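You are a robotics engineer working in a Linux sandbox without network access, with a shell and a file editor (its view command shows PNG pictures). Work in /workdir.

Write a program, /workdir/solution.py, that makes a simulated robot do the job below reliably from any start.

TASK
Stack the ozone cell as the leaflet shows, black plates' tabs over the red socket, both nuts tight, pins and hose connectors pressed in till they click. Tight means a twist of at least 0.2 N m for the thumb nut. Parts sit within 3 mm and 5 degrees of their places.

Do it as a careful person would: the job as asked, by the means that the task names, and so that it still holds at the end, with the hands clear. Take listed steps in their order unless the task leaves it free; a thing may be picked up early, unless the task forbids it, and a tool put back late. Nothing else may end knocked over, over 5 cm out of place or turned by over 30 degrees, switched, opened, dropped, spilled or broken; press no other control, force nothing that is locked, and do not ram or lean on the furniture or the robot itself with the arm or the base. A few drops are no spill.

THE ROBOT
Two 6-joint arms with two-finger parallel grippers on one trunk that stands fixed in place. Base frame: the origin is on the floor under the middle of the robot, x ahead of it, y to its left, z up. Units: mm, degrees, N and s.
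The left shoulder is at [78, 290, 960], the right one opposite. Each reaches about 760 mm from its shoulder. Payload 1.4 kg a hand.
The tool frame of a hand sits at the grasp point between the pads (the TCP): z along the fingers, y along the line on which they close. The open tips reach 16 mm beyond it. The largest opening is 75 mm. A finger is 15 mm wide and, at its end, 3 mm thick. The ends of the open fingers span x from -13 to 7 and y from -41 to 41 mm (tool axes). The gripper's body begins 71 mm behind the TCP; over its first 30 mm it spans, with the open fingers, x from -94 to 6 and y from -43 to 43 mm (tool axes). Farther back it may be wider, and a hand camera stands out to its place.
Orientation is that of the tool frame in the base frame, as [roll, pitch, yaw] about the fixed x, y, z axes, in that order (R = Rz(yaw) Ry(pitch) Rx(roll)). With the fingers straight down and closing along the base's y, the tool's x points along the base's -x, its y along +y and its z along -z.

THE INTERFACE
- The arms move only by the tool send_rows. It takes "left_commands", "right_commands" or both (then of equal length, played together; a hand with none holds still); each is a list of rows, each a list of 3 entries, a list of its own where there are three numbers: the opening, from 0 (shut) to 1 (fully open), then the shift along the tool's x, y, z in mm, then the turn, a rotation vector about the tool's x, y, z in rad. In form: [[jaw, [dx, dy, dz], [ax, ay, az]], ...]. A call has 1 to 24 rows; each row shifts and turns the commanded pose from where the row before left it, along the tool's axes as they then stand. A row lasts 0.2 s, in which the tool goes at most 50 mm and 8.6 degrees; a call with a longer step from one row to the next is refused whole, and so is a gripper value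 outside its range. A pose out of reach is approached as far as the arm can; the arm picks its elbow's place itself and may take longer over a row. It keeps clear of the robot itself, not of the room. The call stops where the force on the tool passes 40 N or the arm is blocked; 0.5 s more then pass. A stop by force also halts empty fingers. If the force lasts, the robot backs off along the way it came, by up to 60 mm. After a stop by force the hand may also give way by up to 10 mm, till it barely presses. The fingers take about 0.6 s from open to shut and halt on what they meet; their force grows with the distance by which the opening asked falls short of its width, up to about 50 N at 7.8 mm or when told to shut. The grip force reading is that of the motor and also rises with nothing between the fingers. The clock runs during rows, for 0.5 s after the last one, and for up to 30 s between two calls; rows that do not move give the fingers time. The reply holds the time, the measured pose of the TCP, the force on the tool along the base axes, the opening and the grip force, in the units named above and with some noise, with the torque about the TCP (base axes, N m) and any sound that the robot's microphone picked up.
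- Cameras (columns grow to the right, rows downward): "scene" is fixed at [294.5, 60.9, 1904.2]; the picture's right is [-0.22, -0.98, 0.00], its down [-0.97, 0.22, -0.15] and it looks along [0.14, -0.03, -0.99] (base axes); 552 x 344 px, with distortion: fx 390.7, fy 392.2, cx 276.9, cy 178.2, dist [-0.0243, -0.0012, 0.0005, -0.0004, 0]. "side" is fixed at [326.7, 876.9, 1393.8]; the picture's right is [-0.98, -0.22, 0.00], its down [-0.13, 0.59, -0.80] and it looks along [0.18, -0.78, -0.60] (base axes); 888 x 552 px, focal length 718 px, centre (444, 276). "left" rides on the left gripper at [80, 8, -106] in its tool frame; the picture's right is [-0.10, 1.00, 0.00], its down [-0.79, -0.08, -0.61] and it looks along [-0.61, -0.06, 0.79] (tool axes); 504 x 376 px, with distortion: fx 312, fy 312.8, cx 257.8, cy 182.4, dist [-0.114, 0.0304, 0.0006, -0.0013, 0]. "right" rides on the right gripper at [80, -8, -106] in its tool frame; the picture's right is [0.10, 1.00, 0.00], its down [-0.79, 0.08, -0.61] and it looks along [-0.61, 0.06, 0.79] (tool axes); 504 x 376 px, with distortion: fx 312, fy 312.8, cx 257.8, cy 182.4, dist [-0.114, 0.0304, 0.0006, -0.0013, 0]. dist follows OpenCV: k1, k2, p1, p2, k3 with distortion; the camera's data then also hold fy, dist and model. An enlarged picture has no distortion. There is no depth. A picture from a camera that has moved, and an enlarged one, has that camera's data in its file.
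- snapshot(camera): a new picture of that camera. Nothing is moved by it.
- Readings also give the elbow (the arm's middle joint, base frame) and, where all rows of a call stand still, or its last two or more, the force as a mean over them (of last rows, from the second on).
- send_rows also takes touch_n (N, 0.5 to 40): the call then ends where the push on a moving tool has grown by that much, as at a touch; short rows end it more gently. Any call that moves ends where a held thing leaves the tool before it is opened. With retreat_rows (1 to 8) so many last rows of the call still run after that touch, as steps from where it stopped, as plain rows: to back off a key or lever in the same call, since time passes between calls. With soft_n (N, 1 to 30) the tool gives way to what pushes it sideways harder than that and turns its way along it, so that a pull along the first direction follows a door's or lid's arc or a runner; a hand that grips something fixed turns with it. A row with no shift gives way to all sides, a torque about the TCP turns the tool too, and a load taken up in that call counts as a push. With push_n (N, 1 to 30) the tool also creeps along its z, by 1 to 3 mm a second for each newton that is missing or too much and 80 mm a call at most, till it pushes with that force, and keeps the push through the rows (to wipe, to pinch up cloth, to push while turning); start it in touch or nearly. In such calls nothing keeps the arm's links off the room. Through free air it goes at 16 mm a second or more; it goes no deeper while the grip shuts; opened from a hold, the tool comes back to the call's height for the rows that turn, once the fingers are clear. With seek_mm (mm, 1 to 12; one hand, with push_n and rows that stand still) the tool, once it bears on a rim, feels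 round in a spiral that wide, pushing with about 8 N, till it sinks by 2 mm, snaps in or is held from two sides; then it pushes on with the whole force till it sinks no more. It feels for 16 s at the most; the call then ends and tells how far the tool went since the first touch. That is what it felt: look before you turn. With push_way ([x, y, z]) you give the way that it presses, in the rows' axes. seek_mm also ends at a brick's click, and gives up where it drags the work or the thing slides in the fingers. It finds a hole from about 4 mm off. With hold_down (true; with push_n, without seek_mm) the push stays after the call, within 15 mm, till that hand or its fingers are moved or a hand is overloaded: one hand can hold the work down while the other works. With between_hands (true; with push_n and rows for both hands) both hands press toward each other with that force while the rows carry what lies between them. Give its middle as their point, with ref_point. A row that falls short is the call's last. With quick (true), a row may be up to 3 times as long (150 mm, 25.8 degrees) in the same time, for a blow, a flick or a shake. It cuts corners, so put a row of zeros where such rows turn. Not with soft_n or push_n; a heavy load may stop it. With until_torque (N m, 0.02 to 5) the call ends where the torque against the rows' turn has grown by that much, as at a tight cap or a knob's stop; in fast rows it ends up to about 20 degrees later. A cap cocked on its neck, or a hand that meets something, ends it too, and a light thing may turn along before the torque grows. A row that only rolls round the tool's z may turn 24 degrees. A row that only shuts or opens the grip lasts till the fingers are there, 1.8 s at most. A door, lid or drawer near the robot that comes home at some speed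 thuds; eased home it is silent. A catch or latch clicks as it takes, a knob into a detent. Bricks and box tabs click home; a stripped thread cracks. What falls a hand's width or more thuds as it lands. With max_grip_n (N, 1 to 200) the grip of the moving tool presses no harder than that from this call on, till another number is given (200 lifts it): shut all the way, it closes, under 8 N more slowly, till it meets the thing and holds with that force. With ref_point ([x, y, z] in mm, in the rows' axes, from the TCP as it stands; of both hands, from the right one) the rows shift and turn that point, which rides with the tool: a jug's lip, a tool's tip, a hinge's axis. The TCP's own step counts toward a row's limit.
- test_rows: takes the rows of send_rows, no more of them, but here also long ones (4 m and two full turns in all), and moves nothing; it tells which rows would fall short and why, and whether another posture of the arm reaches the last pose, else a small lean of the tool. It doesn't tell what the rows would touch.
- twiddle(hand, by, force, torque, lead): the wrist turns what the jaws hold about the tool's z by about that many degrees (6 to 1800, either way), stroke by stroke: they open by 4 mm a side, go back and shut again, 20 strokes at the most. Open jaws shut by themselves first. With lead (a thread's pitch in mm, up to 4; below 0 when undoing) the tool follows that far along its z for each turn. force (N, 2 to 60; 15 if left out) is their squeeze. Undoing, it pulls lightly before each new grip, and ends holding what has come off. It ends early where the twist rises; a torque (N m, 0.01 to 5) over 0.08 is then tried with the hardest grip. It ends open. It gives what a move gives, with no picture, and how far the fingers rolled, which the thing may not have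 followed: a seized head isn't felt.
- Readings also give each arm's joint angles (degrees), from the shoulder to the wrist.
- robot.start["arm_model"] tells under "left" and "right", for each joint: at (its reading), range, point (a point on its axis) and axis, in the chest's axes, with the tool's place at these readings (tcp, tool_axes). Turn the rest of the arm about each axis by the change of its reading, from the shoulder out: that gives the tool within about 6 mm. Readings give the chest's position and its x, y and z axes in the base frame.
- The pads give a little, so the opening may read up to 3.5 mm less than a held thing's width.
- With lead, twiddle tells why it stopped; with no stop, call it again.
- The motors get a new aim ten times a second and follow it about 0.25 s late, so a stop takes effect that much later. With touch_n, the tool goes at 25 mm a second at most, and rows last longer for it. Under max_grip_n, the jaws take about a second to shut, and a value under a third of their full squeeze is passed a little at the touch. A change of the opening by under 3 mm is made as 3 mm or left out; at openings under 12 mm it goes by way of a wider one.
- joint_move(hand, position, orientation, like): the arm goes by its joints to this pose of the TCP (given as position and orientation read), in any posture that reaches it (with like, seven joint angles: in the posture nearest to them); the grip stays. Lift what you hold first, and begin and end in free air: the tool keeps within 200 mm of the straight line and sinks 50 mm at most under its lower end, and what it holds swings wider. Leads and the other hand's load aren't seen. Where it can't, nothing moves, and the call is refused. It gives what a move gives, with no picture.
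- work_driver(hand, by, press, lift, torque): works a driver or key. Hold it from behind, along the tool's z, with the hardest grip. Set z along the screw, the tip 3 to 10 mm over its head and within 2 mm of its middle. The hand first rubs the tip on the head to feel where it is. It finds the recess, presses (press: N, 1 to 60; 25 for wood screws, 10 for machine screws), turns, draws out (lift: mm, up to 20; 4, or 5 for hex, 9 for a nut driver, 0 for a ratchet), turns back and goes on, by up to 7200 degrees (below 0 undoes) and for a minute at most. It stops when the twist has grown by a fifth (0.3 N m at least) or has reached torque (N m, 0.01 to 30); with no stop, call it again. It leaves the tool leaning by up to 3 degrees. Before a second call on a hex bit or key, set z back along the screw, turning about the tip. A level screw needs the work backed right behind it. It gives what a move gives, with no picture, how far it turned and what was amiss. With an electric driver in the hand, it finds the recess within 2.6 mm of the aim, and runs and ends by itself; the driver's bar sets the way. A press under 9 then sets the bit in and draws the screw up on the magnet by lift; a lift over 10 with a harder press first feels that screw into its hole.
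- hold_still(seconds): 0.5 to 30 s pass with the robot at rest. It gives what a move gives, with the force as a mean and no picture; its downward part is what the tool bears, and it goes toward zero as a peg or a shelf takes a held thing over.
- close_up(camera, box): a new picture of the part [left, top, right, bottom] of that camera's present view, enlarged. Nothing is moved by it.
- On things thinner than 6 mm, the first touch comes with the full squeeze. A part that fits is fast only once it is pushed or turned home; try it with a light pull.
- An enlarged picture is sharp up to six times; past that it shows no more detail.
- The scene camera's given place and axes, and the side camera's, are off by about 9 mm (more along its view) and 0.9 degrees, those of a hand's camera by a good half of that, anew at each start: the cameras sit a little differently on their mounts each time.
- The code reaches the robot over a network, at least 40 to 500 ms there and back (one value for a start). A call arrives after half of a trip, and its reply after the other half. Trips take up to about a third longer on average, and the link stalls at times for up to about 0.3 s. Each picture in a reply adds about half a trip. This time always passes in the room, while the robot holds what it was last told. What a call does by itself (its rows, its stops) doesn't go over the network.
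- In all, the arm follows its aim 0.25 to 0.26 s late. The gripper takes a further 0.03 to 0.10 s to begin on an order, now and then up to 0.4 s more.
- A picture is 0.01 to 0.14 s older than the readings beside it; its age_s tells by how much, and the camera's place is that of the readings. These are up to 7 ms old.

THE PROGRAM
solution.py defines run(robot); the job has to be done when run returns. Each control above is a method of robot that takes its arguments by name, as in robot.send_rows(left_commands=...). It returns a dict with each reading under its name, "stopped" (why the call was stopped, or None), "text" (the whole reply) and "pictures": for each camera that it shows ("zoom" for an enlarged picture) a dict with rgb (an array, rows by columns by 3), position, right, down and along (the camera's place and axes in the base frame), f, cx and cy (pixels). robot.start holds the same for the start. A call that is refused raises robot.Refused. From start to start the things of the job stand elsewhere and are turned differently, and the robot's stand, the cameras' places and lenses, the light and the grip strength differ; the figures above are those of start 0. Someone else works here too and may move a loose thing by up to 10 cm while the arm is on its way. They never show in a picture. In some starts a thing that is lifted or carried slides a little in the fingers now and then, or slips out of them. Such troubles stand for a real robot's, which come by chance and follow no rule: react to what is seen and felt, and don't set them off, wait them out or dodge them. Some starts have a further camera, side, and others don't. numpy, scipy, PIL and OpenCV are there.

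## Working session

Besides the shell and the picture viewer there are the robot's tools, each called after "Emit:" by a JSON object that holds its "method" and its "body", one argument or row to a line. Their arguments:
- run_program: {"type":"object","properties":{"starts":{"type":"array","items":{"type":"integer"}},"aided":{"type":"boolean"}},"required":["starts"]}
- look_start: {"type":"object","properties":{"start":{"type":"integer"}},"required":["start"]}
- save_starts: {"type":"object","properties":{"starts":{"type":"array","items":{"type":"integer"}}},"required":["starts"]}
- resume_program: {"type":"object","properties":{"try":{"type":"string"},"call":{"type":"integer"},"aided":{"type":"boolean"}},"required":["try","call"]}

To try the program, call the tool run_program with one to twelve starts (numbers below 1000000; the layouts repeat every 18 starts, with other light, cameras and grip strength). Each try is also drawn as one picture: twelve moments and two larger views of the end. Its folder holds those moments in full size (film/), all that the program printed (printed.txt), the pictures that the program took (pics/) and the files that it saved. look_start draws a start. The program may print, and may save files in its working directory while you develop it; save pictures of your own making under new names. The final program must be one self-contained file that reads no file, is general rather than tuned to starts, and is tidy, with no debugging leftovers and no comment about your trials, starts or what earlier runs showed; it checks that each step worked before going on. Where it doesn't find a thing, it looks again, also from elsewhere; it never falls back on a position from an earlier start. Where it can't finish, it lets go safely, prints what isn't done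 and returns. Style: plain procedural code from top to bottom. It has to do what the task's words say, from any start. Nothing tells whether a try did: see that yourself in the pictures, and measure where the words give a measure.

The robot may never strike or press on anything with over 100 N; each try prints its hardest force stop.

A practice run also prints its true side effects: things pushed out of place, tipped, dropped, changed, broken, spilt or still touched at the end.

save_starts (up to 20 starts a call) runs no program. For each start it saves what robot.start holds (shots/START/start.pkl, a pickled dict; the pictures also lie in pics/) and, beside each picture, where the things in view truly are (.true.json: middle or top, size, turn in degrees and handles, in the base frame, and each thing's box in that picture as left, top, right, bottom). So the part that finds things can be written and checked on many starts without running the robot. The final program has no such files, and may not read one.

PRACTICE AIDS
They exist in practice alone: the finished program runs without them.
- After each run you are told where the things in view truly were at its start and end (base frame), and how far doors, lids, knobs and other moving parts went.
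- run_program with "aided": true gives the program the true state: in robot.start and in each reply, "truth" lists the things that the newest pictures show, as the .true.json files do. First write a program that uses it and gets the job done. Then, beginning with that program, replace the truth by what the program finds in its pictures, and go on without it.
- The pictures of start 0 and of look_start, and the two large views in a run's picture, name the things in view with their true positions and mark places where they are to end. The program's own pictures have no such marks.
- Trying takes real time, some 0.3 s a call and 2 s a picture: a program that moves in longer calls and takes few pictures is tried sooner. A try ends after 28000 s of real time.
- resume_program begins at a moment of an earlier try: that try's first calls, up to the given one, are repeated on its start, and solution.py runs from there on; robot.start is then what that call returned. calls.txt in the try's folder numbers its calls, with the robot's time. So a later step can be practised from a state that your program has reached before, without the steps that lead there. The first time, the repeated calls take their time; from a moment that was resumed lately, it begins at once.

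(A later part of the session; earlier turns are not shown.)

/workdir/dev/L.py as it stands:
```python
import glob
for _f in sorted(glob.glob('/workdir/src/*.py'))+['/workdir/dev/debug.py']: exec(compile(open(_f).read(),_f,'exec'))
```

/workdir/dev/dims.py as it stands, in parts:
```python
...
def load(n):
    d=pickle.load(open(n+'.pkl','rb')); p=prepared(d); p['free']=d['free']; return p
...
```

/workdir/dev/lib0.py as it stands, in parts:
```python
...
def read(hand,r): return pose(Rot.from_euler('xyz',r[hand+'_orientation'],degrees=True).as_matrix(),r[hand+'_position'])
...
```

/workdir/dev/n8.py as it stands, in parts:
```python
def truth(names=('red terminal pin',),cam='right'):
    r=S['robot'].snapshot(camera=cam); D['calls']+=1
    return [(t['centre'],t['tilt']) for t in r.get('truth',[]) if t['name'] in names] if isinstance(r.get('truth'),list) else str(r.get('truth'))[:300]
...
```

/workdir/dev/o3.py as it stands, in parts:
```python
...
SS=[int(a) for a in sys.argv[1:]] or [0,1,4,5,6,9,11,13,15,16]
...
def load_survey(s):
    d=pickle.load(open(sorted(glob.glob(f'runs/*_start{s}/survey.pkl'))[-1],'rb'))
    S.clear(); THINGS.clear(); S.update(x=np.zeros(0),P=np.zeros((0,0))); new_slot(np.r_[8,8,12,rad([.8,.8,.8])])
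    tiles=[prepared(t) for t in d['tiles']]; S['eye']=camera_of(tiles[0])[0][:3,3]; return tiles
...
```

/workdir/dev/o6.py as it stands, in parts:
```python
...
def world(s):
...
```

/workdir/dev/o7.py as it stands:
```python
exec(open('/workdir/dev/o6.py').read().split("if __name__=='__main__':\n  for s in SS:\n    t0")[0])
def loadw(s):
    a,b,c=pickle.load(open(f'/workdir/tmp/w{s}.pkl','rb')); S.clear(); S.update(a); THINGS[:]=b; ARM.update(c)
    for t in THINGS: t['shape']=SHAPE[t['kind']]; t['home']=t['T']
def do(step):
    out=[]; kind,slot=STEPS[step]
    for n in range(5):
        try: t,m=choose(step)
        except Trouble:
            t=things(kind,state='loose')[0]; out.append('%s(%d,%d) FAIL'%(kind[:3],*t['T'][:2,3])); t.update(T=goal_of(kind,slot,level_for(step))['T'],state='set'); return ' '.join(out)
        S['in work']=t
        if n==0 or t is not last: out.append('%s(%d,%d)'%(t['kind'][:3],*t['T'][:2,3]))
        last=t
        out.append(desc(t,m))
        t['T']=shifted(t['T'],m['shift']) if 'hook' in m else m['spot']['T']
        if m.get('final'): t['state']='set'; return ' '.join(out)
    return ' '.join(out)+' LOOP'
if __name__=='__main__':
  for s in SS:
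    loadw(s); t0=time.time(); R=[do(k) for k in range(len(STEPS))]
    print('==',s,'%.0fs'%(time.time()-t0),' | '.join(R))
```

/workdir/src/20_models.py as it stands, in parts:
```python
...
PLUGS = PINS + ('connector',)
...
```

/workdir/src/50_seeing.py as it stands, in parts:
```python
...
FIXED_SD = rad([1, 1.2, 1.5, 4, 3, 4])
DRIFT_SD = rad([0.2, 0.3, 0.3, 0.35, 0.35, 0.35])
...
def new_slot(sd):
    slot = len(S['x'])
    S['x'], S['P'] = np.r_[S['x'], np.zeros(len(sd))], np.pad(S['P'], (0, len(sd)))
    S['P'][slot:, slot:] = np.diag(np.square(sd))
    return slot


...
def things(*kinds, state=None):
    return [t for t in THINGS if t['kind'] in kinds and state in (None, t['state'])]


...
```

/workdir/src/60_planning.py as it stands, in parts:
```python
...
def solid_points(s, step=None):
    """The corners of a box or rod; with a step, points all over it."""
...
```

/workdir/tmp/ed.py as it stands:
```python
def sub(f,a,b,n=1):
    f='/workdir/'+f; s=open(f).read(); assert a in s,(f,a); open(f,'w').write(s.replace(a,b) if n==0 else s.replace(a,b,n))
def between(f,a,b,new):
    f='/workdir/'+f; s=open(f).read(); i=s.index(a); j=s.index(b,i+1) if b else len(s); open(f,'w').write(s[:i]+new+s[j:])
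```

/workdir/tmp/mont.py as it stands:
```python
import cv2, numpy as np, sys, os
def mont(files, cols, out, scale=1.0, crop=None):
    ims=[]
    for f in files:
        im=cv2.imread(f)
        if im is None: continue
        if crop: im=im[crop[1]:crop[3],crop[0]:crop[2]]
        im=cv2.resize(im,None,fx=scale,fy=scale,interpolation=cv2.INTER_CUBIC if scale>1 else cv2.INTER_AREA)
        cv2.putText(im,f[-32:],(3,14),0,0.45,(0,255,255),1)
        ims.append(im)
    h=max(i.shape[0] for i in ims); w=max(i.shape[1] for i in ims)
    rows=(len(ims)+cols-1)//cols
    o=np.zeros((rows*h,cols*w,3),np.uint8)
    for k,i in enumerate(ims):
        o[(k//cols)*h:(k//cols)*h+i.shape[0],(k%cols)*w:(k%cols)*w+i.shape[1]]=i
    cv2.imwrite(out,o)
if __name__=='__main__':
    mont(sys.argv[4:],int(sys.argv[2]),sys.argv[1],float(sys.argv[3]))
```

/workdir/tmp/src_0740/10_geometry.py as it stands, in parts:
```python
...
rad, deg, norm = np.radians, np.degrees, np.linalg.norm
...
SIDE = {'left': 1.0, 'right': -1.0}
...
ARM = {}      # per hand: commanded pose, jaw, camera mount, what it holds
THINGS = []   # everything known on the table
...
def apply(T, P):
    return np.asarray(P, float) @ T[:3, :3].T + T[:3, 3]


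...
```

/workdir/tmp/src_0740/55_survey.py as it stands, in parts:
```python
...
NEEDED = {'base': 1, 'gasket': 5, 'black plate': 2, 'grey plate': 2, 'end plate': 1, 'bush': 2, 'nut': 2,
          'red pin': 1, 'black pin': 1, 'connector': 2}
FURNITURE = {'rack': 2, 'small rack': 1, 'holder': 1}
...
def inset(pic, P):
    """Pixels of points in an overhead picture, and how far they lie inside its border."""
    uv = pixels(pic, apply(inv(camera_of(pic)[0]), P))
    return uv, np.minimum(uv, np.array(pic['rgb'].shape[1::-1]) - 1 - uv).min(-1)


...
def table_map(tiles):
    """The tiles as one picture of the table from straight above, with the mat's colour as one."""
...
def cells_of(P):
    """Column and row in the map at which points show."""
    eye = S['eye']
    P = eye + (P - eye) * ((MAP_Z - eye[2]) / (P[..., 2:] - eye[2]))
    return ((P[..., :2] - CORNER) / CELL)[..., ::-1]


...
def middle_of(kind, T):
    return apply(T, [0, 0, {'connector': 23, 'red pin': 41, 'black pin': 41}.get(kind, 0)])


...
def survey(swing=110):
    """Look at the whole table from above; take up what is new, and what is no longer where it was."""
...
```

Emit:
{"method": "run_program", "body": {
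  "starts": [2,3,5,7,8,10,12,14,17]
}}

```text
start 2: the program ran to its end; ended at 87 s after 35 calls; force stops 0; side effects: none; picture: runs/038_start2/film.png
truly, at the start (base frame, mm): cell gasket middle [410.0, 327.0, 759.0], turned -79.0 degrees; anode plate middle [570.0, 375.0, 758.0], turned -79.0 degrees; cell gasket middle [492.0, 342.0, 759.0], turned -79.0 degrees; cathode plate middle [651.0, 390.0, 758.0], turned -79.0 degrees; cell gasket middle [364.0, -254.0, 759.0], turned -86.0 degrees; anode plate middle [611.0, -221.0, 758.0], turned -86.0 degrees; cell gasket middle [446.0, -248.0, 759.0], turned -86.0 degrees; cathode plate middle [528.0, -226.0, 758.0], turned -86.0 degrees; cell gasket middle [617.0, -37.0, 759.0], turned -107.0 degrees; end plate middle [653.0, 147.0, 749.0], turned -67.0 degrees; spacer bush middle [327.0, 110.0, 745.0], turned 61.0 degrees; spacer bush middle [382.0, 106.0, 745.0], turned -33.0 degrees; thumb nut middle [392.0, 183.0, 748.0], turned 23.0 degrees; hose connector middle [454.0, -468.0, 748.0], turned -17.0 degrees; red terminal pin middle [463.0, -402.0, 787.0], turned -175.0 degrees; thumb nut middle [345.0, 21.0, 748.0], turned 44.0 degrees
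truly, at the end (base frame, mm): cell gasket middle [410.0, 327.0, 759.0], turned -79.0 degrees; anode plate middle [570.0, 375.0, 758.0], turned -79.0 degrees; cell gasket middle [492.0, 342.0, 759.0], turned -79.0 degrees; cathode plate middle [651.0, 390.0, 758.0], turned -79.0 degrees; cell gasket middle [364.0, -254.0, 759.0], turned -86.0 degrees; anode plate middle [611.0, -221.0, 758.0], turned -86.0 degrees; cell gasket middle [446.0, -248.0, 759.0], turned -86.0 degrees; cathode plate middle [528.0, -226.0, 758.0], turned -86.0 degrees; cell gasket middle [617.0, -37.0, 759.0], turned -107.0 degrees; end plate middle [653.0, 147.0, 749.0], turned -67.0 degrees; spacer bush middle [327.0, 110.0, 745.0], turned 61.0 degrees; spacer bush middle [382.0, 106.0, 745.0], turned -33.0 degrees; thumb nut middle [392.0, 183.0, 748.0], turned 23.0 degrees; hose connector middle [454.0, -468.0, 748.0], turned -17.0 degrees; red terminal pin middle [463.0, -402.0, 787.0], turned -175.0 degrees; thumb nut middle [345.0, 21.0, 748.0], turned 44.0 degrees

start 3: the program ran to its end; ended at 79 s after 35 calls; force stops 0; side effects: none; picture: runs/038_start3/film.png
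truly, at the start (base frame, mm): cell gasket middle [423.0, 344.0, 759.0], turned -83.0 degrees; anode plate middle [586.0, 381.0, 758.0], turned -83.0 degrees; cell gasket middle [506.0, 354.0, 759.0], turned -83.0 degrees; cathode plate middle [668.0, 391.0, 758.0], turned -83.0 degrees; cell gasket middle [360.0, -225.0, 759.0], turned -93.0 degrees; anode plate middle [609.0, -222.0, 758.0], turned -93.0 degrees; cell gasket middle [442.0, -230.0, 759.0], turned -93.0 degrees; cathode plate middle [526.0, -217.0, 758.0], turned -93.0 degrees; cell gasket middle [649.0, -41.0, 759.0], turned -84.0 degrees; end plate middle [646.0, 152.0, 749.0], turned -101.0 degrees; spacer bush middle [311.0, -60.0, 745.0], turned -103.0 degrees; spacer bush middle [528.0, 245.0, 745.0], turned -51.0 degrees; thumb nut middle [408.0, 181.0, 748.0], turned 127.0 degrees; hose connector middle [514.0, -432.0, 748.0], turned 176.0 degrees; red terminal pin middle [500.0, -375.0, 787.0], turned 180.0 degrees; thumb nut middle [305.0, 55.0, 748.0], turned -125.0 degrees
truly, at the end (base frame, mm): cell gasket middle [423.0, 344.0, 759.0], turned -83.0 degrees; anode plate middle [586.0, 381.0, 758.0], turned -83.0 degrees; cell gasket middle [506.0, 354.0, 759.0], turned -83.0 degrees; cathode plate middle [668.0, 391.0, 758.0], turned -83.0 degrees; cell gasket middle [360.0, -225.0, 759.0], turned -93.0 degrees; anode plate middle [609.0, -222.0, 758.0], turned -93.0 degrees; cell gasket middle [442.0, -230.0, 759.0], turned -93.0 degrees; cathode plate middle [526.0, -217.0, 758.0], turned -93.0 degrees; cell gasket middle [649.0, -41.0, 759.0], turned -84.0 degrees; end plate middle [646.0, 152.0, 749.0], turned -101.0 degrees; spacer bush middle [311.0, -60.0, 745.0], turned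 -103.0 degrees; spacer bush middle [528.0, 245.0, 745.0], turned -51.0 degrees; thumb nut middle [408.0, 181.0, 748.0], turned 127.0 degrees; hose connector middle [514.0, -432.0, 748.0], turned 176.0 degrees; red terminal pin middle [500.0, -375.0, 787.0], turned 180.0 degrees; thumb nut middle [305.0, 55.0, 748.0], turned -125.0 degrees

start 5: the program ran to its end; ended at 106 s after 36 calls; force stops 0; side effects: none; picture: runs/038_start5/film.png
truly, at the start (base frame, mm): cell gasket middle [437.0, 288.0, 759.0], turned -81.0 degrees; anode plate middle [599.0, 329.0, 758.0], turned -81.0 degrees; cell gasket middle [519.0, 300.0, 759.0], turned -81.0 degrees; cathode plate middle [681.0, 341.0, 758.0], turned -81.0 degrees; cell gasket middle [404.0, -304.0, 759.0], turned -90.0 degrees; anode plate middle [653.0, -286.0, 758.0], turned -90.0 degrees; cell gasket middle [487.0, -304.0, 759.0], turned -90.0 degrees; cathode plate middle [570.0, -286.0, 758.0], turned -90.0 degrees; cell gasket middle [665.0, -90.0, 759.0], turned -90.0 degrees; end plate middle [675.0, 77.0, 749.0], turned -93.0 degrees; spacer bush middle [558.0, 169.0, 745.0], turned -117.0 degrees; spacer bush middle [422.0, 58.0, 745.0], turned 164.0 degrees; thumb nut middle [401.0, -6.0, 748.0], turned 7.0 degrees; hose connector middle [722.0, -352.0, 748.0], turned 55.0 degrees; red terminal pin middle [515.0, -458.0, 787.0], turned -158.0 degrees; thumb nut middle [373.0, 87.0, 748.0], turned -16.0 degrees
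truly, at the end (base frame, mm): cell gasket middle [437.0, 288.0, 759.0], turned -81.0 degrees; anode plate middle [599.0, 329.0, 758.0], turned -81.0 degrees; cell gasket middle [519.0, 300.0, 759.0], turned -81.0 degrees; cathode plate middle [681.0, 341.0, 758.0], turned -81.0 degrees; cell gasket middle [404.0, -304.0, 759.0], turned -90.0 degrees; anode plate middle [653.0, -286.0, 758.0], turned -90.0 degrees; cell gasket middle [487.0, -304.0, 759.0], turned -90.0 degrees; cathode plate middle [570.0, -286.0, 758.0], turned -90.0 degrees; cell gasket middle [665.0, -90.0, 759.0], turned -90.0 degrees; end plate middle [675.0, 77.0, 749.0], turned -93.0 degrees; spacer bush middle [558.0, 169.0, 745.0], turned -117.0 degrees; spacer bush middle [422.0, 58.0, 745.0], turned 164.0 degrees; thumb nut middle [401.0, -6.0, 748.0], turned 7.0 degrees; hose connector middle [722.0, -352.0, 748.0], turned 55.0 degrees; red terminal pin middle [515.0, -458.0, 787.0], turned -158.0 degrees; thumb nut middle [373.0, 87.0, 748.0], turned -16.0 degrees

start 7: the program ran to its end; ended at 98 s after 37 calls; force stops 0; side effects: none; picture: runs/038_start7/film.png
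truly, at the start (base frame, mm): cell gasket middle [346.0, 364.0, 759.0], turned -97.0 degrees; anode plate middle [513.0, 361.0, 758.0], turned -97.0 degrees; cell gasket middle [428.0, 354.0, 759.0], turned -97.0 degrees; cathode plate middle [595.0, 351.0, 758.0], turned -97.0 degrees; cell gasket middle [356.0, -249.0, 759.0], turned -90.0 degrees; anode plate middle [604.0, -231.0, 758.0], turned -90.0 degrees; cell gasket middle [439.0, -249.0, 759.0], turned -90.0 degrees; cathode plate middle [521.0, -232.0, 758.0], turned -90.0 degrees; cell gasket middle [611.0, -44.0, 759.0], turned -81.0 degrees; end plate middle [626.0, 128.0, 749.0], turned -77.0 degrees; spacer bush middle [397.0, 165.0, 745.0], turned 16.0 degrees; spacer bush middle [403.0, 85.0, 745.0], turned 28.0 degrees; thumb nut middle [397.0, -6.0, 748.0], turned -176.0 degrees; hose connector middle [644.0, -184.0, 748.0], turned 117.0 degrees; red terminal pin middle [519.0, -415.0, 787.0], turned 166.0 degrees; thumb nut middle [334.0, 15.0, 748.0], turned 30.0 degrees
truly, at the end (base frame, mm): cell gasket middle [346.0, 364.0, 759.0], turned -97.0 degrees; anode plate middle [513.0, 361.0, 758.0], turned -97.0 degrees; cell gasket middle [428.0, 354.0, 759.0], turned -97.0 degrees; cathode plate middle [595.0, 351.0, 758.0], turned -97.0 degrees; cell gasket middle [356.0, -249.0, 759.0], turned -90.0 degrees; anode plate middle [604.0, -231.0, 758.0], turned -90.0 degrees; cell gasket middle [439.0, -249.0, 759.0], turned -90.0 degrees; cathode plate middle [521.0, -232.0, 758.0], turned -90.0 degrees; cell gasket middle [611.0, -44.0, 759.0], turned -81.0 degrees; end plate middle [626.0, 128.0, 749.0], turned -77.0 degrees; spacer bush middle [397.0, 165.0, 745.0], turned 16.0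 degrees; spacer bush middle [403.0, 85.0, 745.0], turned 28.0 degrees; thumb nut middle [397.0, -6.0, 748.0], turned -176.0 degrees; hose connector middle [644.0, -184.0, 748.0], turned 117.0 degrees; red terminal pin middle [519.0, -415.0, 787.0], turned 166.0 degrees; thumb nut middle [334.0, 15.0, 748.0], turned 30.0 degrees

start 8: the program ran to its end; ended at 91 s after 37 calls; force stops 0; side effects: none; picture: runs/038_start8/film.png
truly, at the start (base frame, mm): cell gasket middle [309.0, 365.0, 759.0], turned -89.0 degrees; anode plate middle [474.0, 385.0, 758.0], turned -89.0 degrees; cell gasket middle [392.0, 367.0, 759.0], turned -89.0 degrees; cathode plate middle [557.0, 386.0, 758.0], turned -89.0 degrees; cell gasket middle [279.0, -182.0, 759.0], turned -93.0 degrees; anode plate middle [529.0, -177.0, 758.0], turned -93.0 degrees; cell gasket middle [362.0, -186.0, 759.0], turned -93.0 degrees; cathode plate middle [446.0, -173.0, 758.0], turned -93.0 degrees; cell gasket middle [588.0, 16.0, 759.0], turned -93.0 degrees; end plate middle [594.0, 186.0, 749.0], turned -84.0 degrees; spacer bush middle [328.0, 503.0, 745.0], turned -144.0 degrees; spacer bush middle [274.0, 104.0, 745.0], turned 89.0 degrees; thumb nut middle [331.0, 90.0, 748.0], turned -108.0 degrees; hose connector middle [548.0, -385.0, 748.0], turned 174.0 degrees; red terminal pin middle [433.0, -315.0, 787.0], turned 178.0 degrees; thumb nut middle [367.0, -12.0, 748.0], turned 16.0 degrees
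truly, at the end (base frame, mm): cell gasket middle [309.0, 365.0, 759.0], turned -89.0 degrees; anode plate middle [474.0, 385.0, 758.0], turned -89.0 degrees; cell gasket middle [392.0, 367.0, 759.0], turned -89.0 degrees; cathode plate middle [557.0, 386.0, 758.0], turned -89.0 degrees; cell gasket middle [279.0, -182.0, 759.0], turned -93.0 degrees; anode plate middle [529.0, -177.0, 758.0], turned -93.0 degrees; cell gasket middle [362.0, -186.0, 759.0], turned -93.0 degrees; cathode plate middle [446.0, -173.0, 758.0], turned -93.0 degrees; cell gasket middle [588.0, 16.0, 759.0], turned -93.0 degrees; end plate middle [594.0, 186.0, 749.0], turned -84.0 degrees; spacer bush middle [328.0, 503.0, 745.0], turned -144.0 degrees; spacer bush middle [274.0, 104.0, 745.0], turned 89.0 degrees; thumb nut middle [331.0, 90.0, 748.0], turned -108.0 degrees; hose connector middle [548.0, -385.0, 748.0], turned 174.0 degrees; red terminal pin middle [433.0, -315.0, 787.0], turned 178.0 degrees; thumb nut middle [367.0, -12.0, 748.0], turned 16.0 degrees

start 10: the program ran to its end; ended at 85 s after 37 calls; force stops 0; side effects: none; picture: runs/038_start10/film.png
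truly, at the start (base frame, mm): cell gasket middle [433.0, 439.0, 759.0], turned -77.0 degrees; anode plate middle [590.0, 494.0, 758.0], turned -77.0 degrees; cell gasket middle [514.0, 458.0, 759.0], turned -77.0 degrees; cathode plate middle [671.0, 513.0, 758.0], turned -77.0 degrees; cell gasket middle [391.0, -149.0, 759.0], turned -91.0 degrees; anode plate middle [640.0, -137.0, 758.0], turned -91.0 degrees; cell gasket middle [474.0, -150.0, 759.0], turned -91.0 degrees; cathode plate middle [557.0, -135.0, 758.0], turned -91.0 degrees; cell gasket middle [630.0, 64.0, 759.0], turned -105.0 degrees; end plate middle [634.0, 261.0, 749.0], turned -85.0 degrees; spacer bush middle [361.0, 54.0, 745.0], turned -56.0 degrees; spacer bush middle [298.0, 230.0, 745.0], turned -36.0 degrees; thumb nut middle [515.0, 308.0, 748.0], turned 96.0 degrees; hose connector middle [309.0, -238.0, 748.0], turned -25.0 degrees; red terminal pin middle [526.0, -271.0, 787.0], turned -178.0 degrees; thumb nut middle [318.0, 280.0, 748.0], turned 20.0 degrees
truly, at the end (base frame, mm): cell gasket middle [433.0, 439.0, 759.0], turned -77.0 degrees; anode plate middle [590.0, 494.0, 758.0], turned -77.0 degrees; cell gasket middle [514.0, 458.0, 759.0], turned -77.0 degrees; cathode plate middle [671.0, 513.0, 758.0], turned -77.0 degrees; cell gasket middle [391.0, -149.0, 759.0], turned -91.0 degrees; anode plate middle [640.0, -137.0, 758.0], turned -91.0 degrees; cell gasket middle [474.0, -150.0, 759.0], turned -91.0 degrees; cathode plate middle [557.0, -135.0, 758.0], turned -91.0 degrees; cell gasket middle [630.0, 64.0, 759.0], turned -105.0 degrees; end plate middle [634.0, 261.0, 749.0], turned -85.0 degrees; spacer bush middle [361.0, 54.0, 745.0], turned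 -56.0 degrees; spacer bush middle [298.0, 230.0, 745.0], turned -36.0 degrees; thumb nut middle [515.0, 308.0, 748.0], turned 96.0 degrees; hose connector middle [309.0, -238.0, 748.0], turned -25.0 degrees; red terminal pin middle [526.0, -271.0, 787.0], turned -178.0 degrees; thumb nut middle [318.0, 280.0, 748.0], turned 20.0 degrees

start 12: the program ran to its end; ended at 97 s after 39 calls; force stops 0; side effects: none; picture: runs/038_start12/film.png
truly, at the start (base frame, mm): cell gasket middle [369.0, 422.0, 759.0], turned -93.0 degrees; anode plate middle [536.0, 430.0, 758.0], turned -93.0 degrees; cell gasket middle [452.0, 418.0, 759.0], turned -93.0 degrees; cathode plate middle [618.0, 426.0, 758.0], turned -93.0 degrees; cell gasket middle [404.0, -167.0, 759.0], turned -101.0 degrees; anode plate middle [652.0, -198.0, 758.0], turned -101.0 degrees; cell gasket middle [486.0, -183.0, 759.0], turned -101.0 degrees; cathode plate middle [570.0, -182.0, 758.0], turned -101.0 degrees; cell gasket middle [606.0, 22.0, 759.0], turned -95.0 degrees; end plate middle [669.0, 191.0, 749.0], turned -91.0 degrees; spacer bush middle [387.0, 160.0, 745.0], turned 160.0 degrees; spacer bush middle [343.0, 207.0, 745.0], turned -124.0 degrees; thumb nut middle [382.0, 85.0, 748.0], turned -52.0 degrees; hose connector middle [356.0, -334.0, 748.0], turned 102.0 degrees; red terminal pin middle [492.0, -328.0, 787.0], turned 179.0 degrees; thumb nut middle [317.0, -60.0, 748.0], turned -169.0 degrees
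truly, at the end (base frame, mm): cell gasket middle [369.0, 422.0, 759.0], turned -93.0 degrees; anode plate middle [536.0, 430.0, 758.0], turned -93.0 degrees; cell gasket middle [452.0, 418.0, 759.0], turned -93.0 degrees; cathode plate middle [618.0, 426.0, 758.0], turned -93.0 degrees; cell gasket middle [404.0, -167.0, 759.0], turned -101.0 degrees; anode plate middle [652.0, -198.0, 758.0], turned -101.0 degrees; cell gasket middle [486.0, -183.0, 759.0], turned -101.0 degrees; cathode plate middle [570.0, -182.0, 758.0], turned -101.0 degrees; cell gasket middle [606.0, 22.0, 759.0], turned -95.0 degrees; end plate middle [669.0, 191.0, 749.0], turned -91.0 degrees; spacer bush middle [387.0, 160.0, 745.0], turned 160.0 degrees; spacer bush middle [343.0, 207.0, 745.0], turned -124.0 degrees; thumb nut middle [382.0, 85.0, 748.0], turned -52.0 degrees; hose connector middle [356.0, -334.0, 748.0], turned 102.0 degrees; red terminal pin middle [492.0, -328.0, 787.0], turned 179.0 degrees; thumb nut middle [317.0, -60.0, 748.0], turned -169.0 degrees

start 14: the program ran to its end; ended at 95 s after 35 calls; force stops 0; side effects: none; picture: runs/038_start14/film.png
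truly, at the start (base frame, mm): cell gasket middle [375.0, 358.0, 759.0], turned -91.0 degrees; anode plate middle [541.0, 372.0, 758.0], turned -91.0 degrees; cell gasket middle [458.0, 357.0, 759.0], turned -91.0 degrees; cathode plate middle [624.0, 371.0, 758.0], turned -91.0 degrees; cell gasket middle [350.0, -212.0, 759.0], turned -96.0 degrees; anode plate middle [600.0, -221.0, 758.0], turned -96.0 degrees; cell gasket middle [433.0, -220.0, 759.0], turned -96.0 degrees; cathode plate middle [517.0, -212.0, 758.0], turned -96.0 degrees; cell gasket middle [646.0, 3.0, 759.0], turned -68.0 degrees; end plate middle [645.0, 183.0, 749.0], turned -113.0 degrees; spacer bush middle [401.0, 138.0, 745.0], turned 103.0 degrees; spacer bush middle [483.0, 231.0, 745.0], turned -168.0 degrees; thumb nut middle [326.0, 50.0, 748.0], turned -121.0 degrees; hose connector middle [621.0, -398.0, 748.0], turned 148.0 degrees; red terminal pin middle [467.0, -398.0, 787.0], turned 172.0 degrees; thumb nut middle [350.0, 196.0, 748.0], turned -108.0 degrees
truly, at the end (base frame, mm): cell gasket middle [375.0, 358.0, 759.0], turned -91.0 degrees; anode plate middle [541.0, 372.0, 758.0], turned -91.0 degrees; cell gasket middle [458.0, 357.0, 759.0], turned -91.0 degrees; cathode plate middle [624.0, 371.0, 758.0], turned -91.0 degrees; cell gasket middle [350.0, -212.0, 759.0], turned -96.0 degrees; anode plate middle [600.0, -221.0, 758.0], turned -96.0 degrees; cell gasket middle [433.0, -220.0, 759.0], turned -96.0 degrees; cathode plate middle [517.0, -212.0, 758.0], turned -96.0 degrees; cell gasket middle [646.0, 3.0, 759.0], turned -68.0 degrees; end plate middle [645.0, 183.0, 749.0], turned -113.0 degrees; spacer bush middle [401.0, 138.0, 745.0], turned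 103.0 degrees; spacer bush middle [483.0, 231.0, 745.0], turned -168.0 degrees; thumb nut middle [326.0, 50.0, 748.0], turned -121.0 degrees; hose connector middle [621.0, -398.0, 748.0], turned 148.0 degrees; red terminal pin middle [467.0, -398.0, 787.0], turned 172.0 degrees; thumb nut middle [350.0, 196.0, 748.0], turned -108.0 degrees

start 17: the program ran to its end; ended at 84 s after 35 calls; force stops 0; side effects: none; picture: runs/038_start17/film.png
truly, at the start (base frame, mm): cell gasket middle [367.0, 292.0, 759.0], turned -81.0 degrees; anode plate middle [529.0, 333.0, 758.0], turned -81.0 degrees; cell gasket middle [449.0, 304.0, 759.0], turned -81.0 degrees; cathode plate middle [611.0, 346.0, 758.0], turned -81.0 degrees; cell gasket middle [397.0, -217.0, 759.0], turned -99.0 degrees; anode plate middle [646.0, -240.0, 758.0], turned -99.0 degrees; cell gasket middle [479.0, -230.0, 759.0], turned -99.0 degrees; cathode plate middle [564.0, -227.0, 758.0], turned -99.0 degrees; cell gasket middle [666.0, -40.0, 759.0], turned -93.0 degrees; end plate middle [619.0, 135.0, 749.0], turned 93.0 degrees; spacer bush middle [392.0, 89.0, 745.0], turned 52.0 degrees; spacer bush middle [300.0, 94.0, 745.0], turned 169.0 degrees; thumb nut middle [327.0, 19.0, 748.0], turned -167.0 degrees; hose connector middle [315.0, -374.0, 748.0], turned -156.0 degrees; red terminal pin middle [527.0, -397.0, 787.0], turned 180.0 degrees; thumb nut middle [524.0, 196.0, 748.0], turned 86.0 degrees
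truly, at the end (base frame, mm): cell gasket middle [367.0, 292.0, 759.0], turned -81.0 degrees; anode plate middle [529.0, 333.0, 758.0], turned -81.0 degrees; cell gasket middle [449.0, 304.0, 759.0], turned -81.0 degrees; cathode plate middle [611.0, 346.0, 758.0], turned -81.0 degrees; cell gasket middle [397.0, -217.0, 759.0], turned -99.0 degrees; anode plate middle [646.0, -240.0, 758.0], turned -99.0 degrees; cell gasket middle [479.0, -230.0, 759.0], turned -99.0 degrees; cathode plate middle [564.0, -227.0, 758.0], turned -99.0 degrees; cell gasket middle [666.0, -40.0, 759.0], turned -93.0 degrees; end plate middle [619.0, 135.0, 749.0], turned 93.0 degrees; spacer bush middle [392.0, 89.0, 745.0], turned 52.0 degrees; spacer bush middle [300.0, 94.0, 745.0], turned 169.0 degrees; thumb nut middle [327.0, 19.0, 748.0], turned -167.0 degrees; hose connector middle [315.0, -374.0, 748.0], turned -156.0 degrees; red terminal pin middle [527.0, -397.0, 787.0], turned 180.0 degrees; thumb nut middle [524.0, 196.0, 748.0], turned 86.0 degrees
```

```bash
cd /workdir; for d in runs/038_*; do echo $d $(grep -E "learn|EXC|\{" $d/log.txt | sed -E 's/^[0-9]+ //; s/ \[.*//; s/learn //' | tr '\n' ' ' | cut -c1-330); done
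```

```text
runs/038_start10 left 6 left 10 left 12 left 16 right 4 right 8 right 10 right 13 {}
runs/038_start12 left 4 left 8 left 14 left 20 right 4 right 7 right 10 right 13 {}
runs/038_start14 left 3 left 5 left 7 left 10 right 4 right 8 right 13 right 16 {}
runs/038_start17 left 4 left 7 left 9 left 13 right 4 right 9 right 12 right 18 {'bush': -1}
runs/038_start2 left 4 left 8 left 13 left 18 right 4 right 8 right 13 right 17 {}
runs/038_start3 left 4 left 10 left 14 left 19 right 4 right 9 right 12 right 15 {}
runs/038_start5 left 4 left 8 left 12 left 17 right 0 right 0 right 4 {'rack': -1}
runs/038_start7 left 5 left 9 left 14 left 20 right 4 right 8 right 12 right 17 {}
runs/038_start8 left 4 left 9 left 13 left 18 right 4 right 10 right 14 right 19 {}
```

```bash
cd /workdir; python3 - <<'P'
import pickle
for s in (2,3,5,7,8,10,12,14,17):
    S,A,T,_=pickle.load(open(f'runs/038_start{s}/ck_start.pkl','rb')); S.pop('reply'); S['x'][6:36]=0
    pickle.dump((S,T,A),open(f'tmp/w{s}.pkl','wb'))
P
head -22 dev/o3.py; cat dev/P.py; (timeout 560 python3 dev/o7.py 0 1 2 3 4 5 6 7 8 > tmp/o7a.txt 2>&1 & timeout 560 python3 dev/o7.py 9 10 11 12 13 14 15 16 17 > tmp/o7b.txt 2>&1; wait); cat tmp/o7a.txt tmp/o7b.txt | python3 -c "
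import sys
for l in sys.stdin:
    p=l.strip().split(' | '); print(' '.join(p[0].split()[:3]), 'relays',l.count('@'),'drags',l.count('drag'),[x for x in p if 'FAIL' in x or 'LOOP' in x or 'w29' in x or 'w58' in x] if l.startswith('==') else l[:100])"
```

```text
exec(open('/workdir/dev/L.py').read())
import sys,json,collections
SS=[int(a) for a in sys.argv[1:]] or [0,1,4,5,6,9,11,13,15,16]
def truth(s):
    th={}
    for f in sorted(glob.glob(f'shots/{s}/pics/*.true.json')):
        for t in json.load(open(f))['things']: th[(t['name'],tuple(t['centre']))]=t
    return list(th.values())
def load_survey(s):
    d=pickle.load(open(sorted(glob.glob(f'runs/*_start{s}/survey.pkl'))[-1],'rb'))
    S.clear(); THINGS.clear(); S.update(x=np.zeros(0),P=np.zeros((0,0))); new_slot(np.r_[8,8,12,rad([.8,.8,.8])])
    tiles=[prepared(t) for t in d['tiles']]; S['eye']=camera_of(tiles[0])[0][:3,3]; return tiles
if __name__=='__main__':
  for s in SS:
    tiles=load_survey(s); t0=time.time(); im=table_map(tiles); F=find_all(im)
    c=collections.Counter(k for k,_ in F)
    print(s,'%.1fs'%(time.time()-t0),{k:c[k] for k in list(NEEDED)+['rack','small rack','holder'] if c[k]!=dict(NEEDED,rack=2,holder=1,**{'small rack':1})[k]})
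    print('    ',' '.join('%s %.2f'%(k,v) for v,k,_ in sorted(S.pop('rounds',[]),key=lambda r:(r[1],-r[0]))))
    o=np.ascontiguousarray((im*[90,110,125]).clip(0,255).astype(np.uint8)[:,:,::-1])
    for k,T in F:
        p=cells_of(T[:3,3]).astype(int); q=cells_of(apply(T,[0,0,47] if k=='connector' else [40,0,0] if k not in('nut','bush') else [0,0,0])).astype(int)
        cv2.line(o,tuple(map(int,p)),tuple(map(int,q)),(0,255,0)); cv2.putText(o,k,tuple(map(int,p)),0,.4,(0,255,255))
from L import *
import glob
np.set_printoptions(precision=2,suppress=True,linewidth=220)
def loadp(run,n):
    d=pickle.load(open('/workdir/runs/%s/p%03d.pkl'%(run,n),'rb')); p=prepared(d); p['free']=d['free']; return p
def tw(D): return twist(D)*[1,1,1,57.3,57.3,57.3]
def crop(p,items,c,half,k=4):
    im=draw(p,items,k); u,v=int(c[0]*k),int(c[1]*k); h=half*k
    im=cv2.copyMakeBorder(im,h,h,h,h,cv2.BORDER_CONSTANT); return im[max(v,0):max(v,0)+2*h,max(u,0):max(u,0)+2*h]
== 0 17s relays 2 drags 3 ['gas(717,21) FAIL', 'end(666,190) l[w58 35/0>35/0 d0]', 'con(347,-415) FAIL']
Traceback (most recent relays 0 drags 0 Traceback (most recent call last):

File "/workdir/dev/o7.py", line relays 0 drags 0   File "/workdir/dev/o7.py", line 8, in do

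try: t,m=choose(step) relays 0 drags 0     try: t,m=choose(step)

~~~~~~^^^^^^ relays 0 drags 0              ~~~~~~^^^^^^

File "/workdir/src/80_job.py", line relays 0 drags 0   File "/workdir/src/80_job.py", line 22, in choose

raise Trouble(f'no {kind} relays 0 drags 0     raise Trouble(f'no {kind} can be reached')

Trouble: no gasket relays 0 drags 0 Trouble: no gasket can be reached

 relays 0 drags 0 

During handling of relays 0 drags 0 During handling of the above exception, another exception occurred:

 relays 0 drags 0 

Traceback (most recent relays 0 drags 0 Traceback (most recent call last):

File "/workdir/dev/o7.py", line relays 0 drags 0   File "/workdir/dev/o7.py", line 20, in <module>

loadw(s); t0=time.time(); R=[do(k) relays 0 drags 0     loadw(s); t0=time.time(); R=[do(k) for k in range(len(STEPS))]

~~^^^ relays 0 drags 0                                  ~~^^^

File "/workdir/dev/o7.py", line relays 0 drags 0   File "/workdir/dev/o7.py", line 10, in do

t=things(kind,state='loose')[0]; out.append('%s(%d,%d) FAIL'%(kind[:3],*t['T'][:2,3])); relays 0 drags 0     t=things(kind,state='loose')[0]; out.append('%s(%d,%d) FAIL'%(kind[:3],*t['T'][:2,3])); t.update
~~~~~~~~~~~~~~~~~~~~~~~~~~^^^ relays 0 drags 0       ~~~~~~~~~~~~~~~~~~~~~~~~~~^^^

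IndexError: list index relays 0 drags 0 IndexError: list index out of range

== 9 13s relays 0 drags 1 ['gas(650,-49) r[w29 40/0>40/0 d5]', 'end(613,125) l[w58 25/0>25/0 d0]', 'con(692,-224) FAIL']
== 10 13s relays 1 drags 4 ['gas(630,65) l[w29 30/0>30/0 d5]', 'end(634,262) l[w58 25/0>25/0 d0]']
== 11 29s relays 3 drags 0 ['gas(619,51) l[w29 30/0>30/0 d4]', 'end(611,223) l[w58 20/0>20/0 d0]']
== 12 12s relays 1 drags 2 ['bla(651,-215) FAIL', 'gas(608,22) r[w29 35/0>35/0 d5]', 'end(670,192) l-drag41(l39,o0) l[w58 30/0>30/0 d0]', 'con(361,-360) FAIL']
== 13 8s relays 1 drags 1 ['end(653,226) l-drag42(l35,o0) l[w58 25/0>25/0 d0]', 'nut(680,-24) FAIL', 'con(557,-88) FAIL']
== 14 6s relays 0 drags 1 ['gas(646,-2) r[w29 45/0>45/0 d5]', 'end(645,177) l[w58 35/0>35/0 d0]']
== 15 15s relays 2 drags 2 ['gas(620,59) l[w29 30/0>30/0 d4]', 'end(611,227) l[w58 25/0>25/0 d0]']
== 16 6s relays 0 drags 1 []
Traceback (most recent relays 0 drags 0 Traceback (most recent call last):

File "/workdir/dev/o7.py", line relays 0 drags 0   File "/workdir/dev/o7.py", line 8, in do

try: t,m=choose(step) relays 0 drags 0     try: t,m=choose(step)

~~~~~~^^^^^^ relays 0 drags 0              ~~~~~~^^^^^^

File "/workdir/src/80_job.py", line relays 0 drags 0   File "/workdir/src/80_job.py", line 22, in choose

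raise Trouble(f'no {kind} relays 0 drags 0     raise Trouble(f'no {kind} can be reached')

Trouble: no bush relays 0 drags 0 Trouble: no bush can be reached

 relays 0 drags 0 

During handling of relays 0 drags 0 During handling of the above exception, another exception occurred:

 relays 0 drags 0 

Traceback (most recent relays 0 drags 0 Traceback (most recent call last):

File "/workdir/dev/o7.py", line relays 0 drags 0   File "/workdir/dev/o7.py", line 20, in <module>

loadw(s); t0=time.time(); R=[do(k) relays 0 drags 0     loadw(s); t0=time.time(); R=[do(k) for k in range(len(STEPS))]

~~^^^ relays 0 drags 0                                  ~~^^^

File "/workdir/dev/o7.py", line relays 0 drags 0   File "/workdir/dev/o7.py", line 10, in do

t=things(kind,state='loose')[0]; out.append('%s(%d,%d) FAIL'%(kind[:3],*t['T'][:2,3])); relays 0 drags 0     t=things(kind,state='loose')[0]; out.append('%s(%d,%d) FAIL'%(kind[:3],*t['T'][:2,3])); t.update
~~~~~~~~~~~~~~~~~~~~~~~~~~^^^ relays 0 drags 0       ~~~~~~~~~~~~~~~~~~~~~~~~~~^^^

IndexError: list index relays 0 drags 0 IndexError: list index out of range
```

```bash
cd /workdir; python3 - <<'P'
import sys; sys.path.insert(0,'tmp')
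from ed import *
sub('dev/o3.py',"glob.glob(f'runs/*_start{s}/survey.pkl')","glob.glob(f'runs/*_start{s}/survey*.pkl')")
sub('dev/o3.py',"or [0,1,4,5,6,9,11,13,15,16]","or list(range(18))")
sub('dev/o7.py',"            t=things(kind,state='loose')[0]; out","            if not things(kind,state='loose'): return kind+' MISSING FAIL'\n            t=things(kind,state='loose')[0]; out")
P
cat > dev/v1.py <<'E'
exec(open('/workdir/dev/o6.py').read().split("if __name__=='__main__':\n  for s in SS:\n    t0")[0])
for s in SS:
    world(s); c=collections.Counter(t['kind'] for t in THINGS); print(s,{k:c[k]-n for k,n in dict(NEEDED,**FURNITURE).items() if c[k]!=n},end='; ')
    tiles=load_survey(s); im=table_map(tiles)
    for h in SIDE: ARM[h]={'slot':new_slot(np.r_[FIXED_SD,DRIFT_SD,6,6,6]),'held':None}
    survey()
    o=np.ascontiguousarray((im*[90,110,125]).clip(0,255).astype(np.uint8)[:,:,::-1])
    for t in THINGS:
        for sh in t['shape'][:1] if t['kind'] not in PLUGS+('nut',) else t['shape']:
            P=solid_points(sh)
            if len(P): cv2.polylines(o,[cv2.convexHull(cells_of(apply(t['T'],P)).round().astype(np.int32))],True,(0,255,0))
    cv2.imwrite(f'tmp/v{s:02d}.png',o[600:190:-1,980:140:-1])
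E
timeout 550 python3 dev/v1.py 2>&1 | tail -3; python3 tmp/mont.py tmp/m.png 2 0.85 tmp/v00.png tmp/v01.png tmp/v05.png tmp/v09.png tmp/v12.png tmp/v13.png tmp/v15.png tmp/v17.png
```

```text
0 {}; 1 {'gasket': -1}; 2 {}; 3 {}; 4 {}; 5 {'rack': -1}; 6 {}; 7 {}; 8 {}; 9 {}; 10 {}; 11 {}; 12 {}; 13 {}; 14 {}; 15 {}; 16 {}; 17 {'bush': -1}; 
```

View /workdir/tmp/m.png

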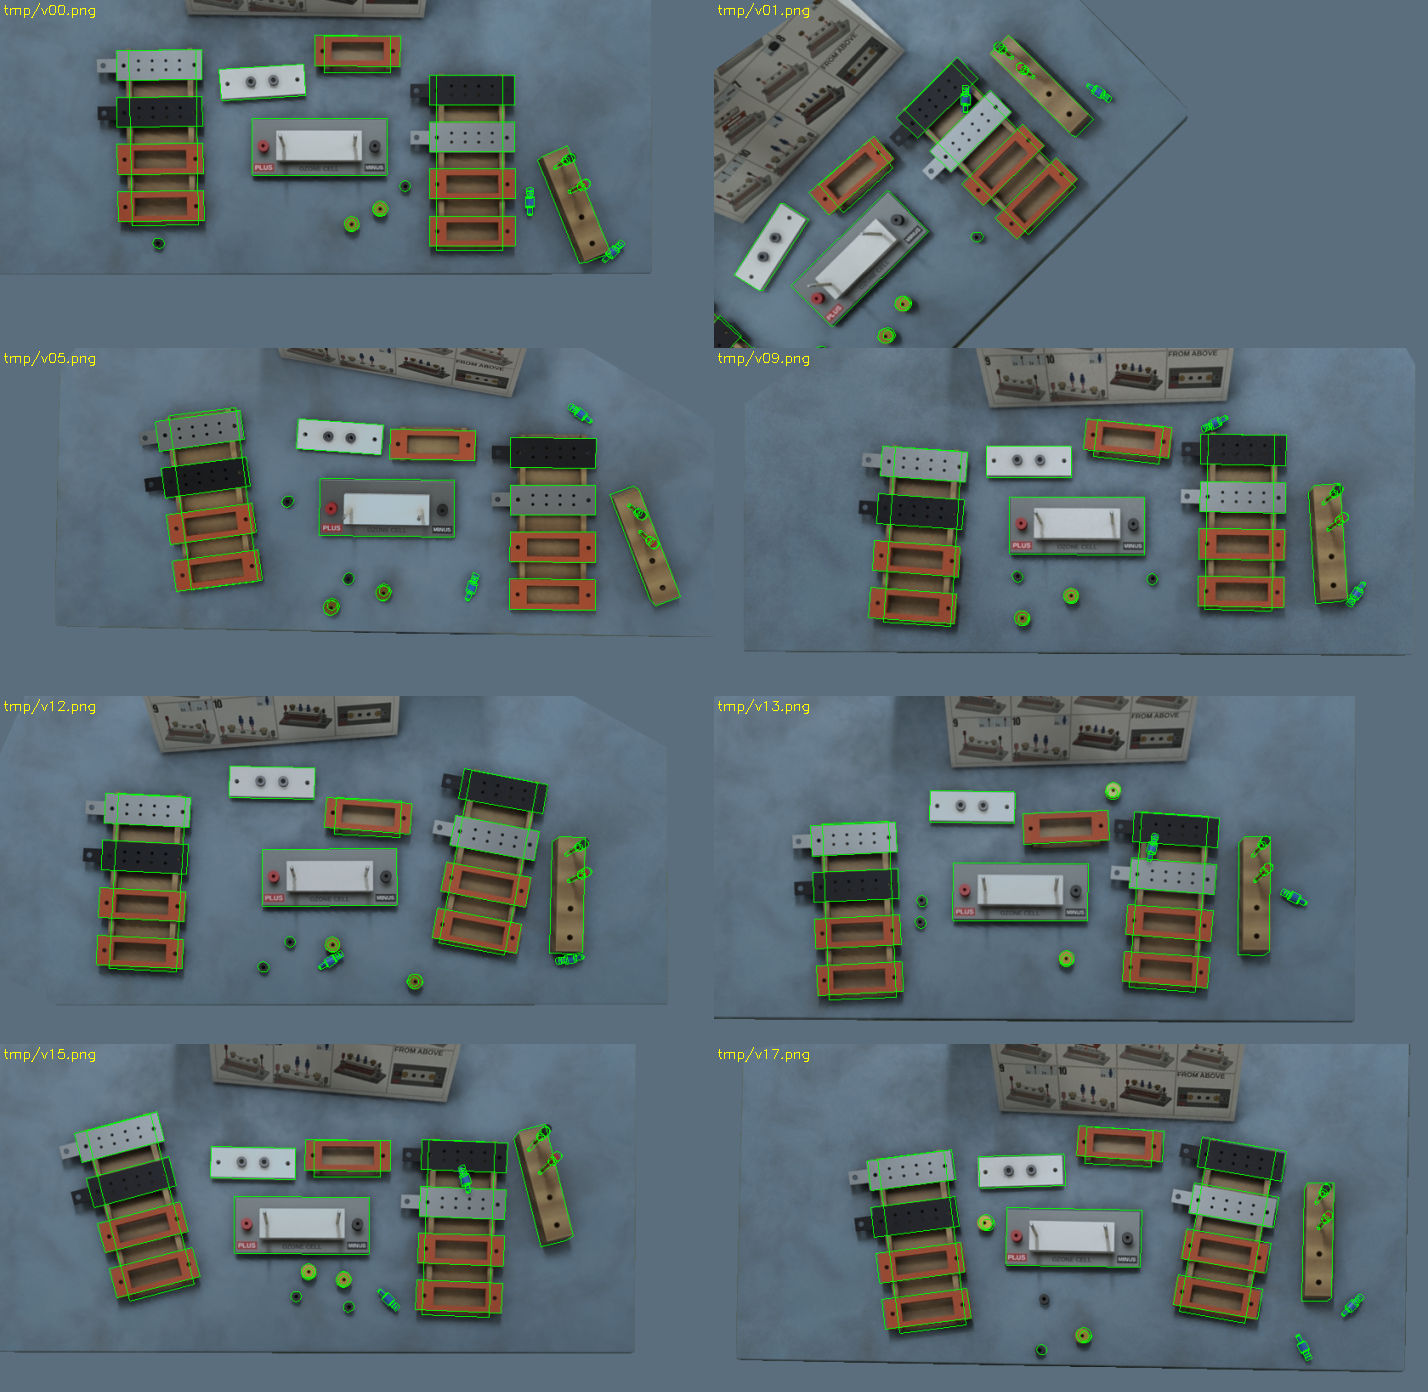

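```bash
cd /workdir; (timeout 560 python3 dev/o7.py 0 1 2 3 4 5 6 7 8 > tmp/o7a.txt 2>&1 & timeout 560 python3 dev/o7.py 9 10 11 12 13 14 15 16 17 > tmp/o7b.txt 2>&1; wait); cat > tmp/o7s.sh <<'E'
cat /workdir/tmp/o7a.txt /workdir/tmp/o7b.txt | python3 -c "
import sys
for l in sys.stdin:
    p=l.strip().split(' | ')
    if l.startswith('=='): print(' '.join(p[0].split()[1:3]),'rel',l.count('@'),'drag',l.count('drag'),'; '.join(x for x in p if any(k in x for k in '$1'.split(','))))
    elif 'Error' in l: print(l[:150])"
E
bash tmp/o7s.sh FAIL,LOOP,o0; cat > dev/v2.py <<'E'
exec(open('/workdir/dev/o7.py').read().split("if __name__=='__main__':\n  for s in SS:\n    loadw")[0])
out=[]
for s,p in ((1,(620,232)),(13,(557,-88)),(15,(570,-160)),(7,(644,-184)),(0,(347,-415)),(12,(361,-360)),(9,(692,-224)),(13,(680,-24))):
    tiles=load_survey(s); im=table_map(tiles)
    for h in SIDE: ARM[h]={'slot':new_slot(np.r_[FIXED_SD,DRIFT_SD,6,6,6]),'held':None}
    overhead_tiles=lambda:tiles; survey(); t=min(things('connector','nut'),key=lambda t:norm(t['T'][:2,3]-p)); c=middle_of(t['kind'],t['T'])
    pic=max(tiles,key=lambda k:inset(k,c)[1]); u,v=inset(pic,c)[0].astype(int); I=cv2.copyMakeBorder(pic['rgb'][:,:,::-1],50,50,50,50,0)
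    cv2.imwrite('tmp/c%d_%d.png'%(len(out),s),cv2.resize(I[v:v+100,u:u+100],None,fx=3.4,fy=3.4,interpolation=cv2.INTER_CUBIC)); out.append(1)
    print(s,c,[(t['centre'],t['tilt']) for t in truth(s) if t['name']=='hose connector'])
E
rm -f tmp/c?_*.png; python3 dev/v2.py; python3 tmp/mont.py tmp/m.png 4 1 tmp/c?_*.png
```

```text
0 16s rel 2 drag 3 gre(693,371) l-drag125(l40,o0) l[w52 -20/0>-20/0 d4]; gas(717,21) FAIL; con(347,-416) FAIL
1 7s rel 1 drag 0 gasket MISSING FAIL; con(620,232) FAIL
2 18s rel 0 drag 2 
3 12s rel 0 drag 1 con(533,-332) FAIL
4 5s rel 1 drag 0 
5 7s rel 0 drag 1 bla(653,-302) FAIL; end(675,77) FAIL; con(708,-370) FAIL
6 16s rel 2 drag 2 
7 5s rel 0 drag 0 con(653,-204) FAIL
8 15s rel 0 drag 0 
9 13s rel 0 drag 1 con(692,-224) FAIL
10 13s rel 2 drag 4 gre(675,497) l-drag166(l45,o0) l[w52 0/0>0/0 d5]
11 22s rel 2 drag 0 
12 11s rel 1 drag 1 bla(648,-214) FAIL; con(359,-357) FAIL
13 7s rel 1 drag 1 end(653,226) l-drag42(l35,o0) l[w58 25/0>25/0 d0]; nut(680,-24) FAIL; con(557,-88) FAIL
14 22s rel 1 drag 1 
15 15s rel 2 drag 2 
16 5s rel 0 drag 1 
17 10s rel 1 drag 2 bush MISSING FAIL
1 [646. 230. 748.] [([641.0, 230.0, 756.0], 70)]
13 [ 555. -104.  748.] [([576.0, -92.0, 764.0], 89)]
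15 [ 584. -153.  748.] [([577.0, -147.0, 763.0], 89)]
7 [ 628. -194.  748.] [([644.0, -184.0, 748.0], 90)]
0 [ 376. -414.  748.] [([364.0, -434.0, 748.0], 90)]
12 [ 357. -339.  748.] [([356.0, -334.0, 748.0], 90)]
9 [ 692. -215.  748.] [([383.0, -454.0, 748.0], 90)]
13 [656. -34. 740.] [([576.0, -92.0, 764.0], 89)]
```

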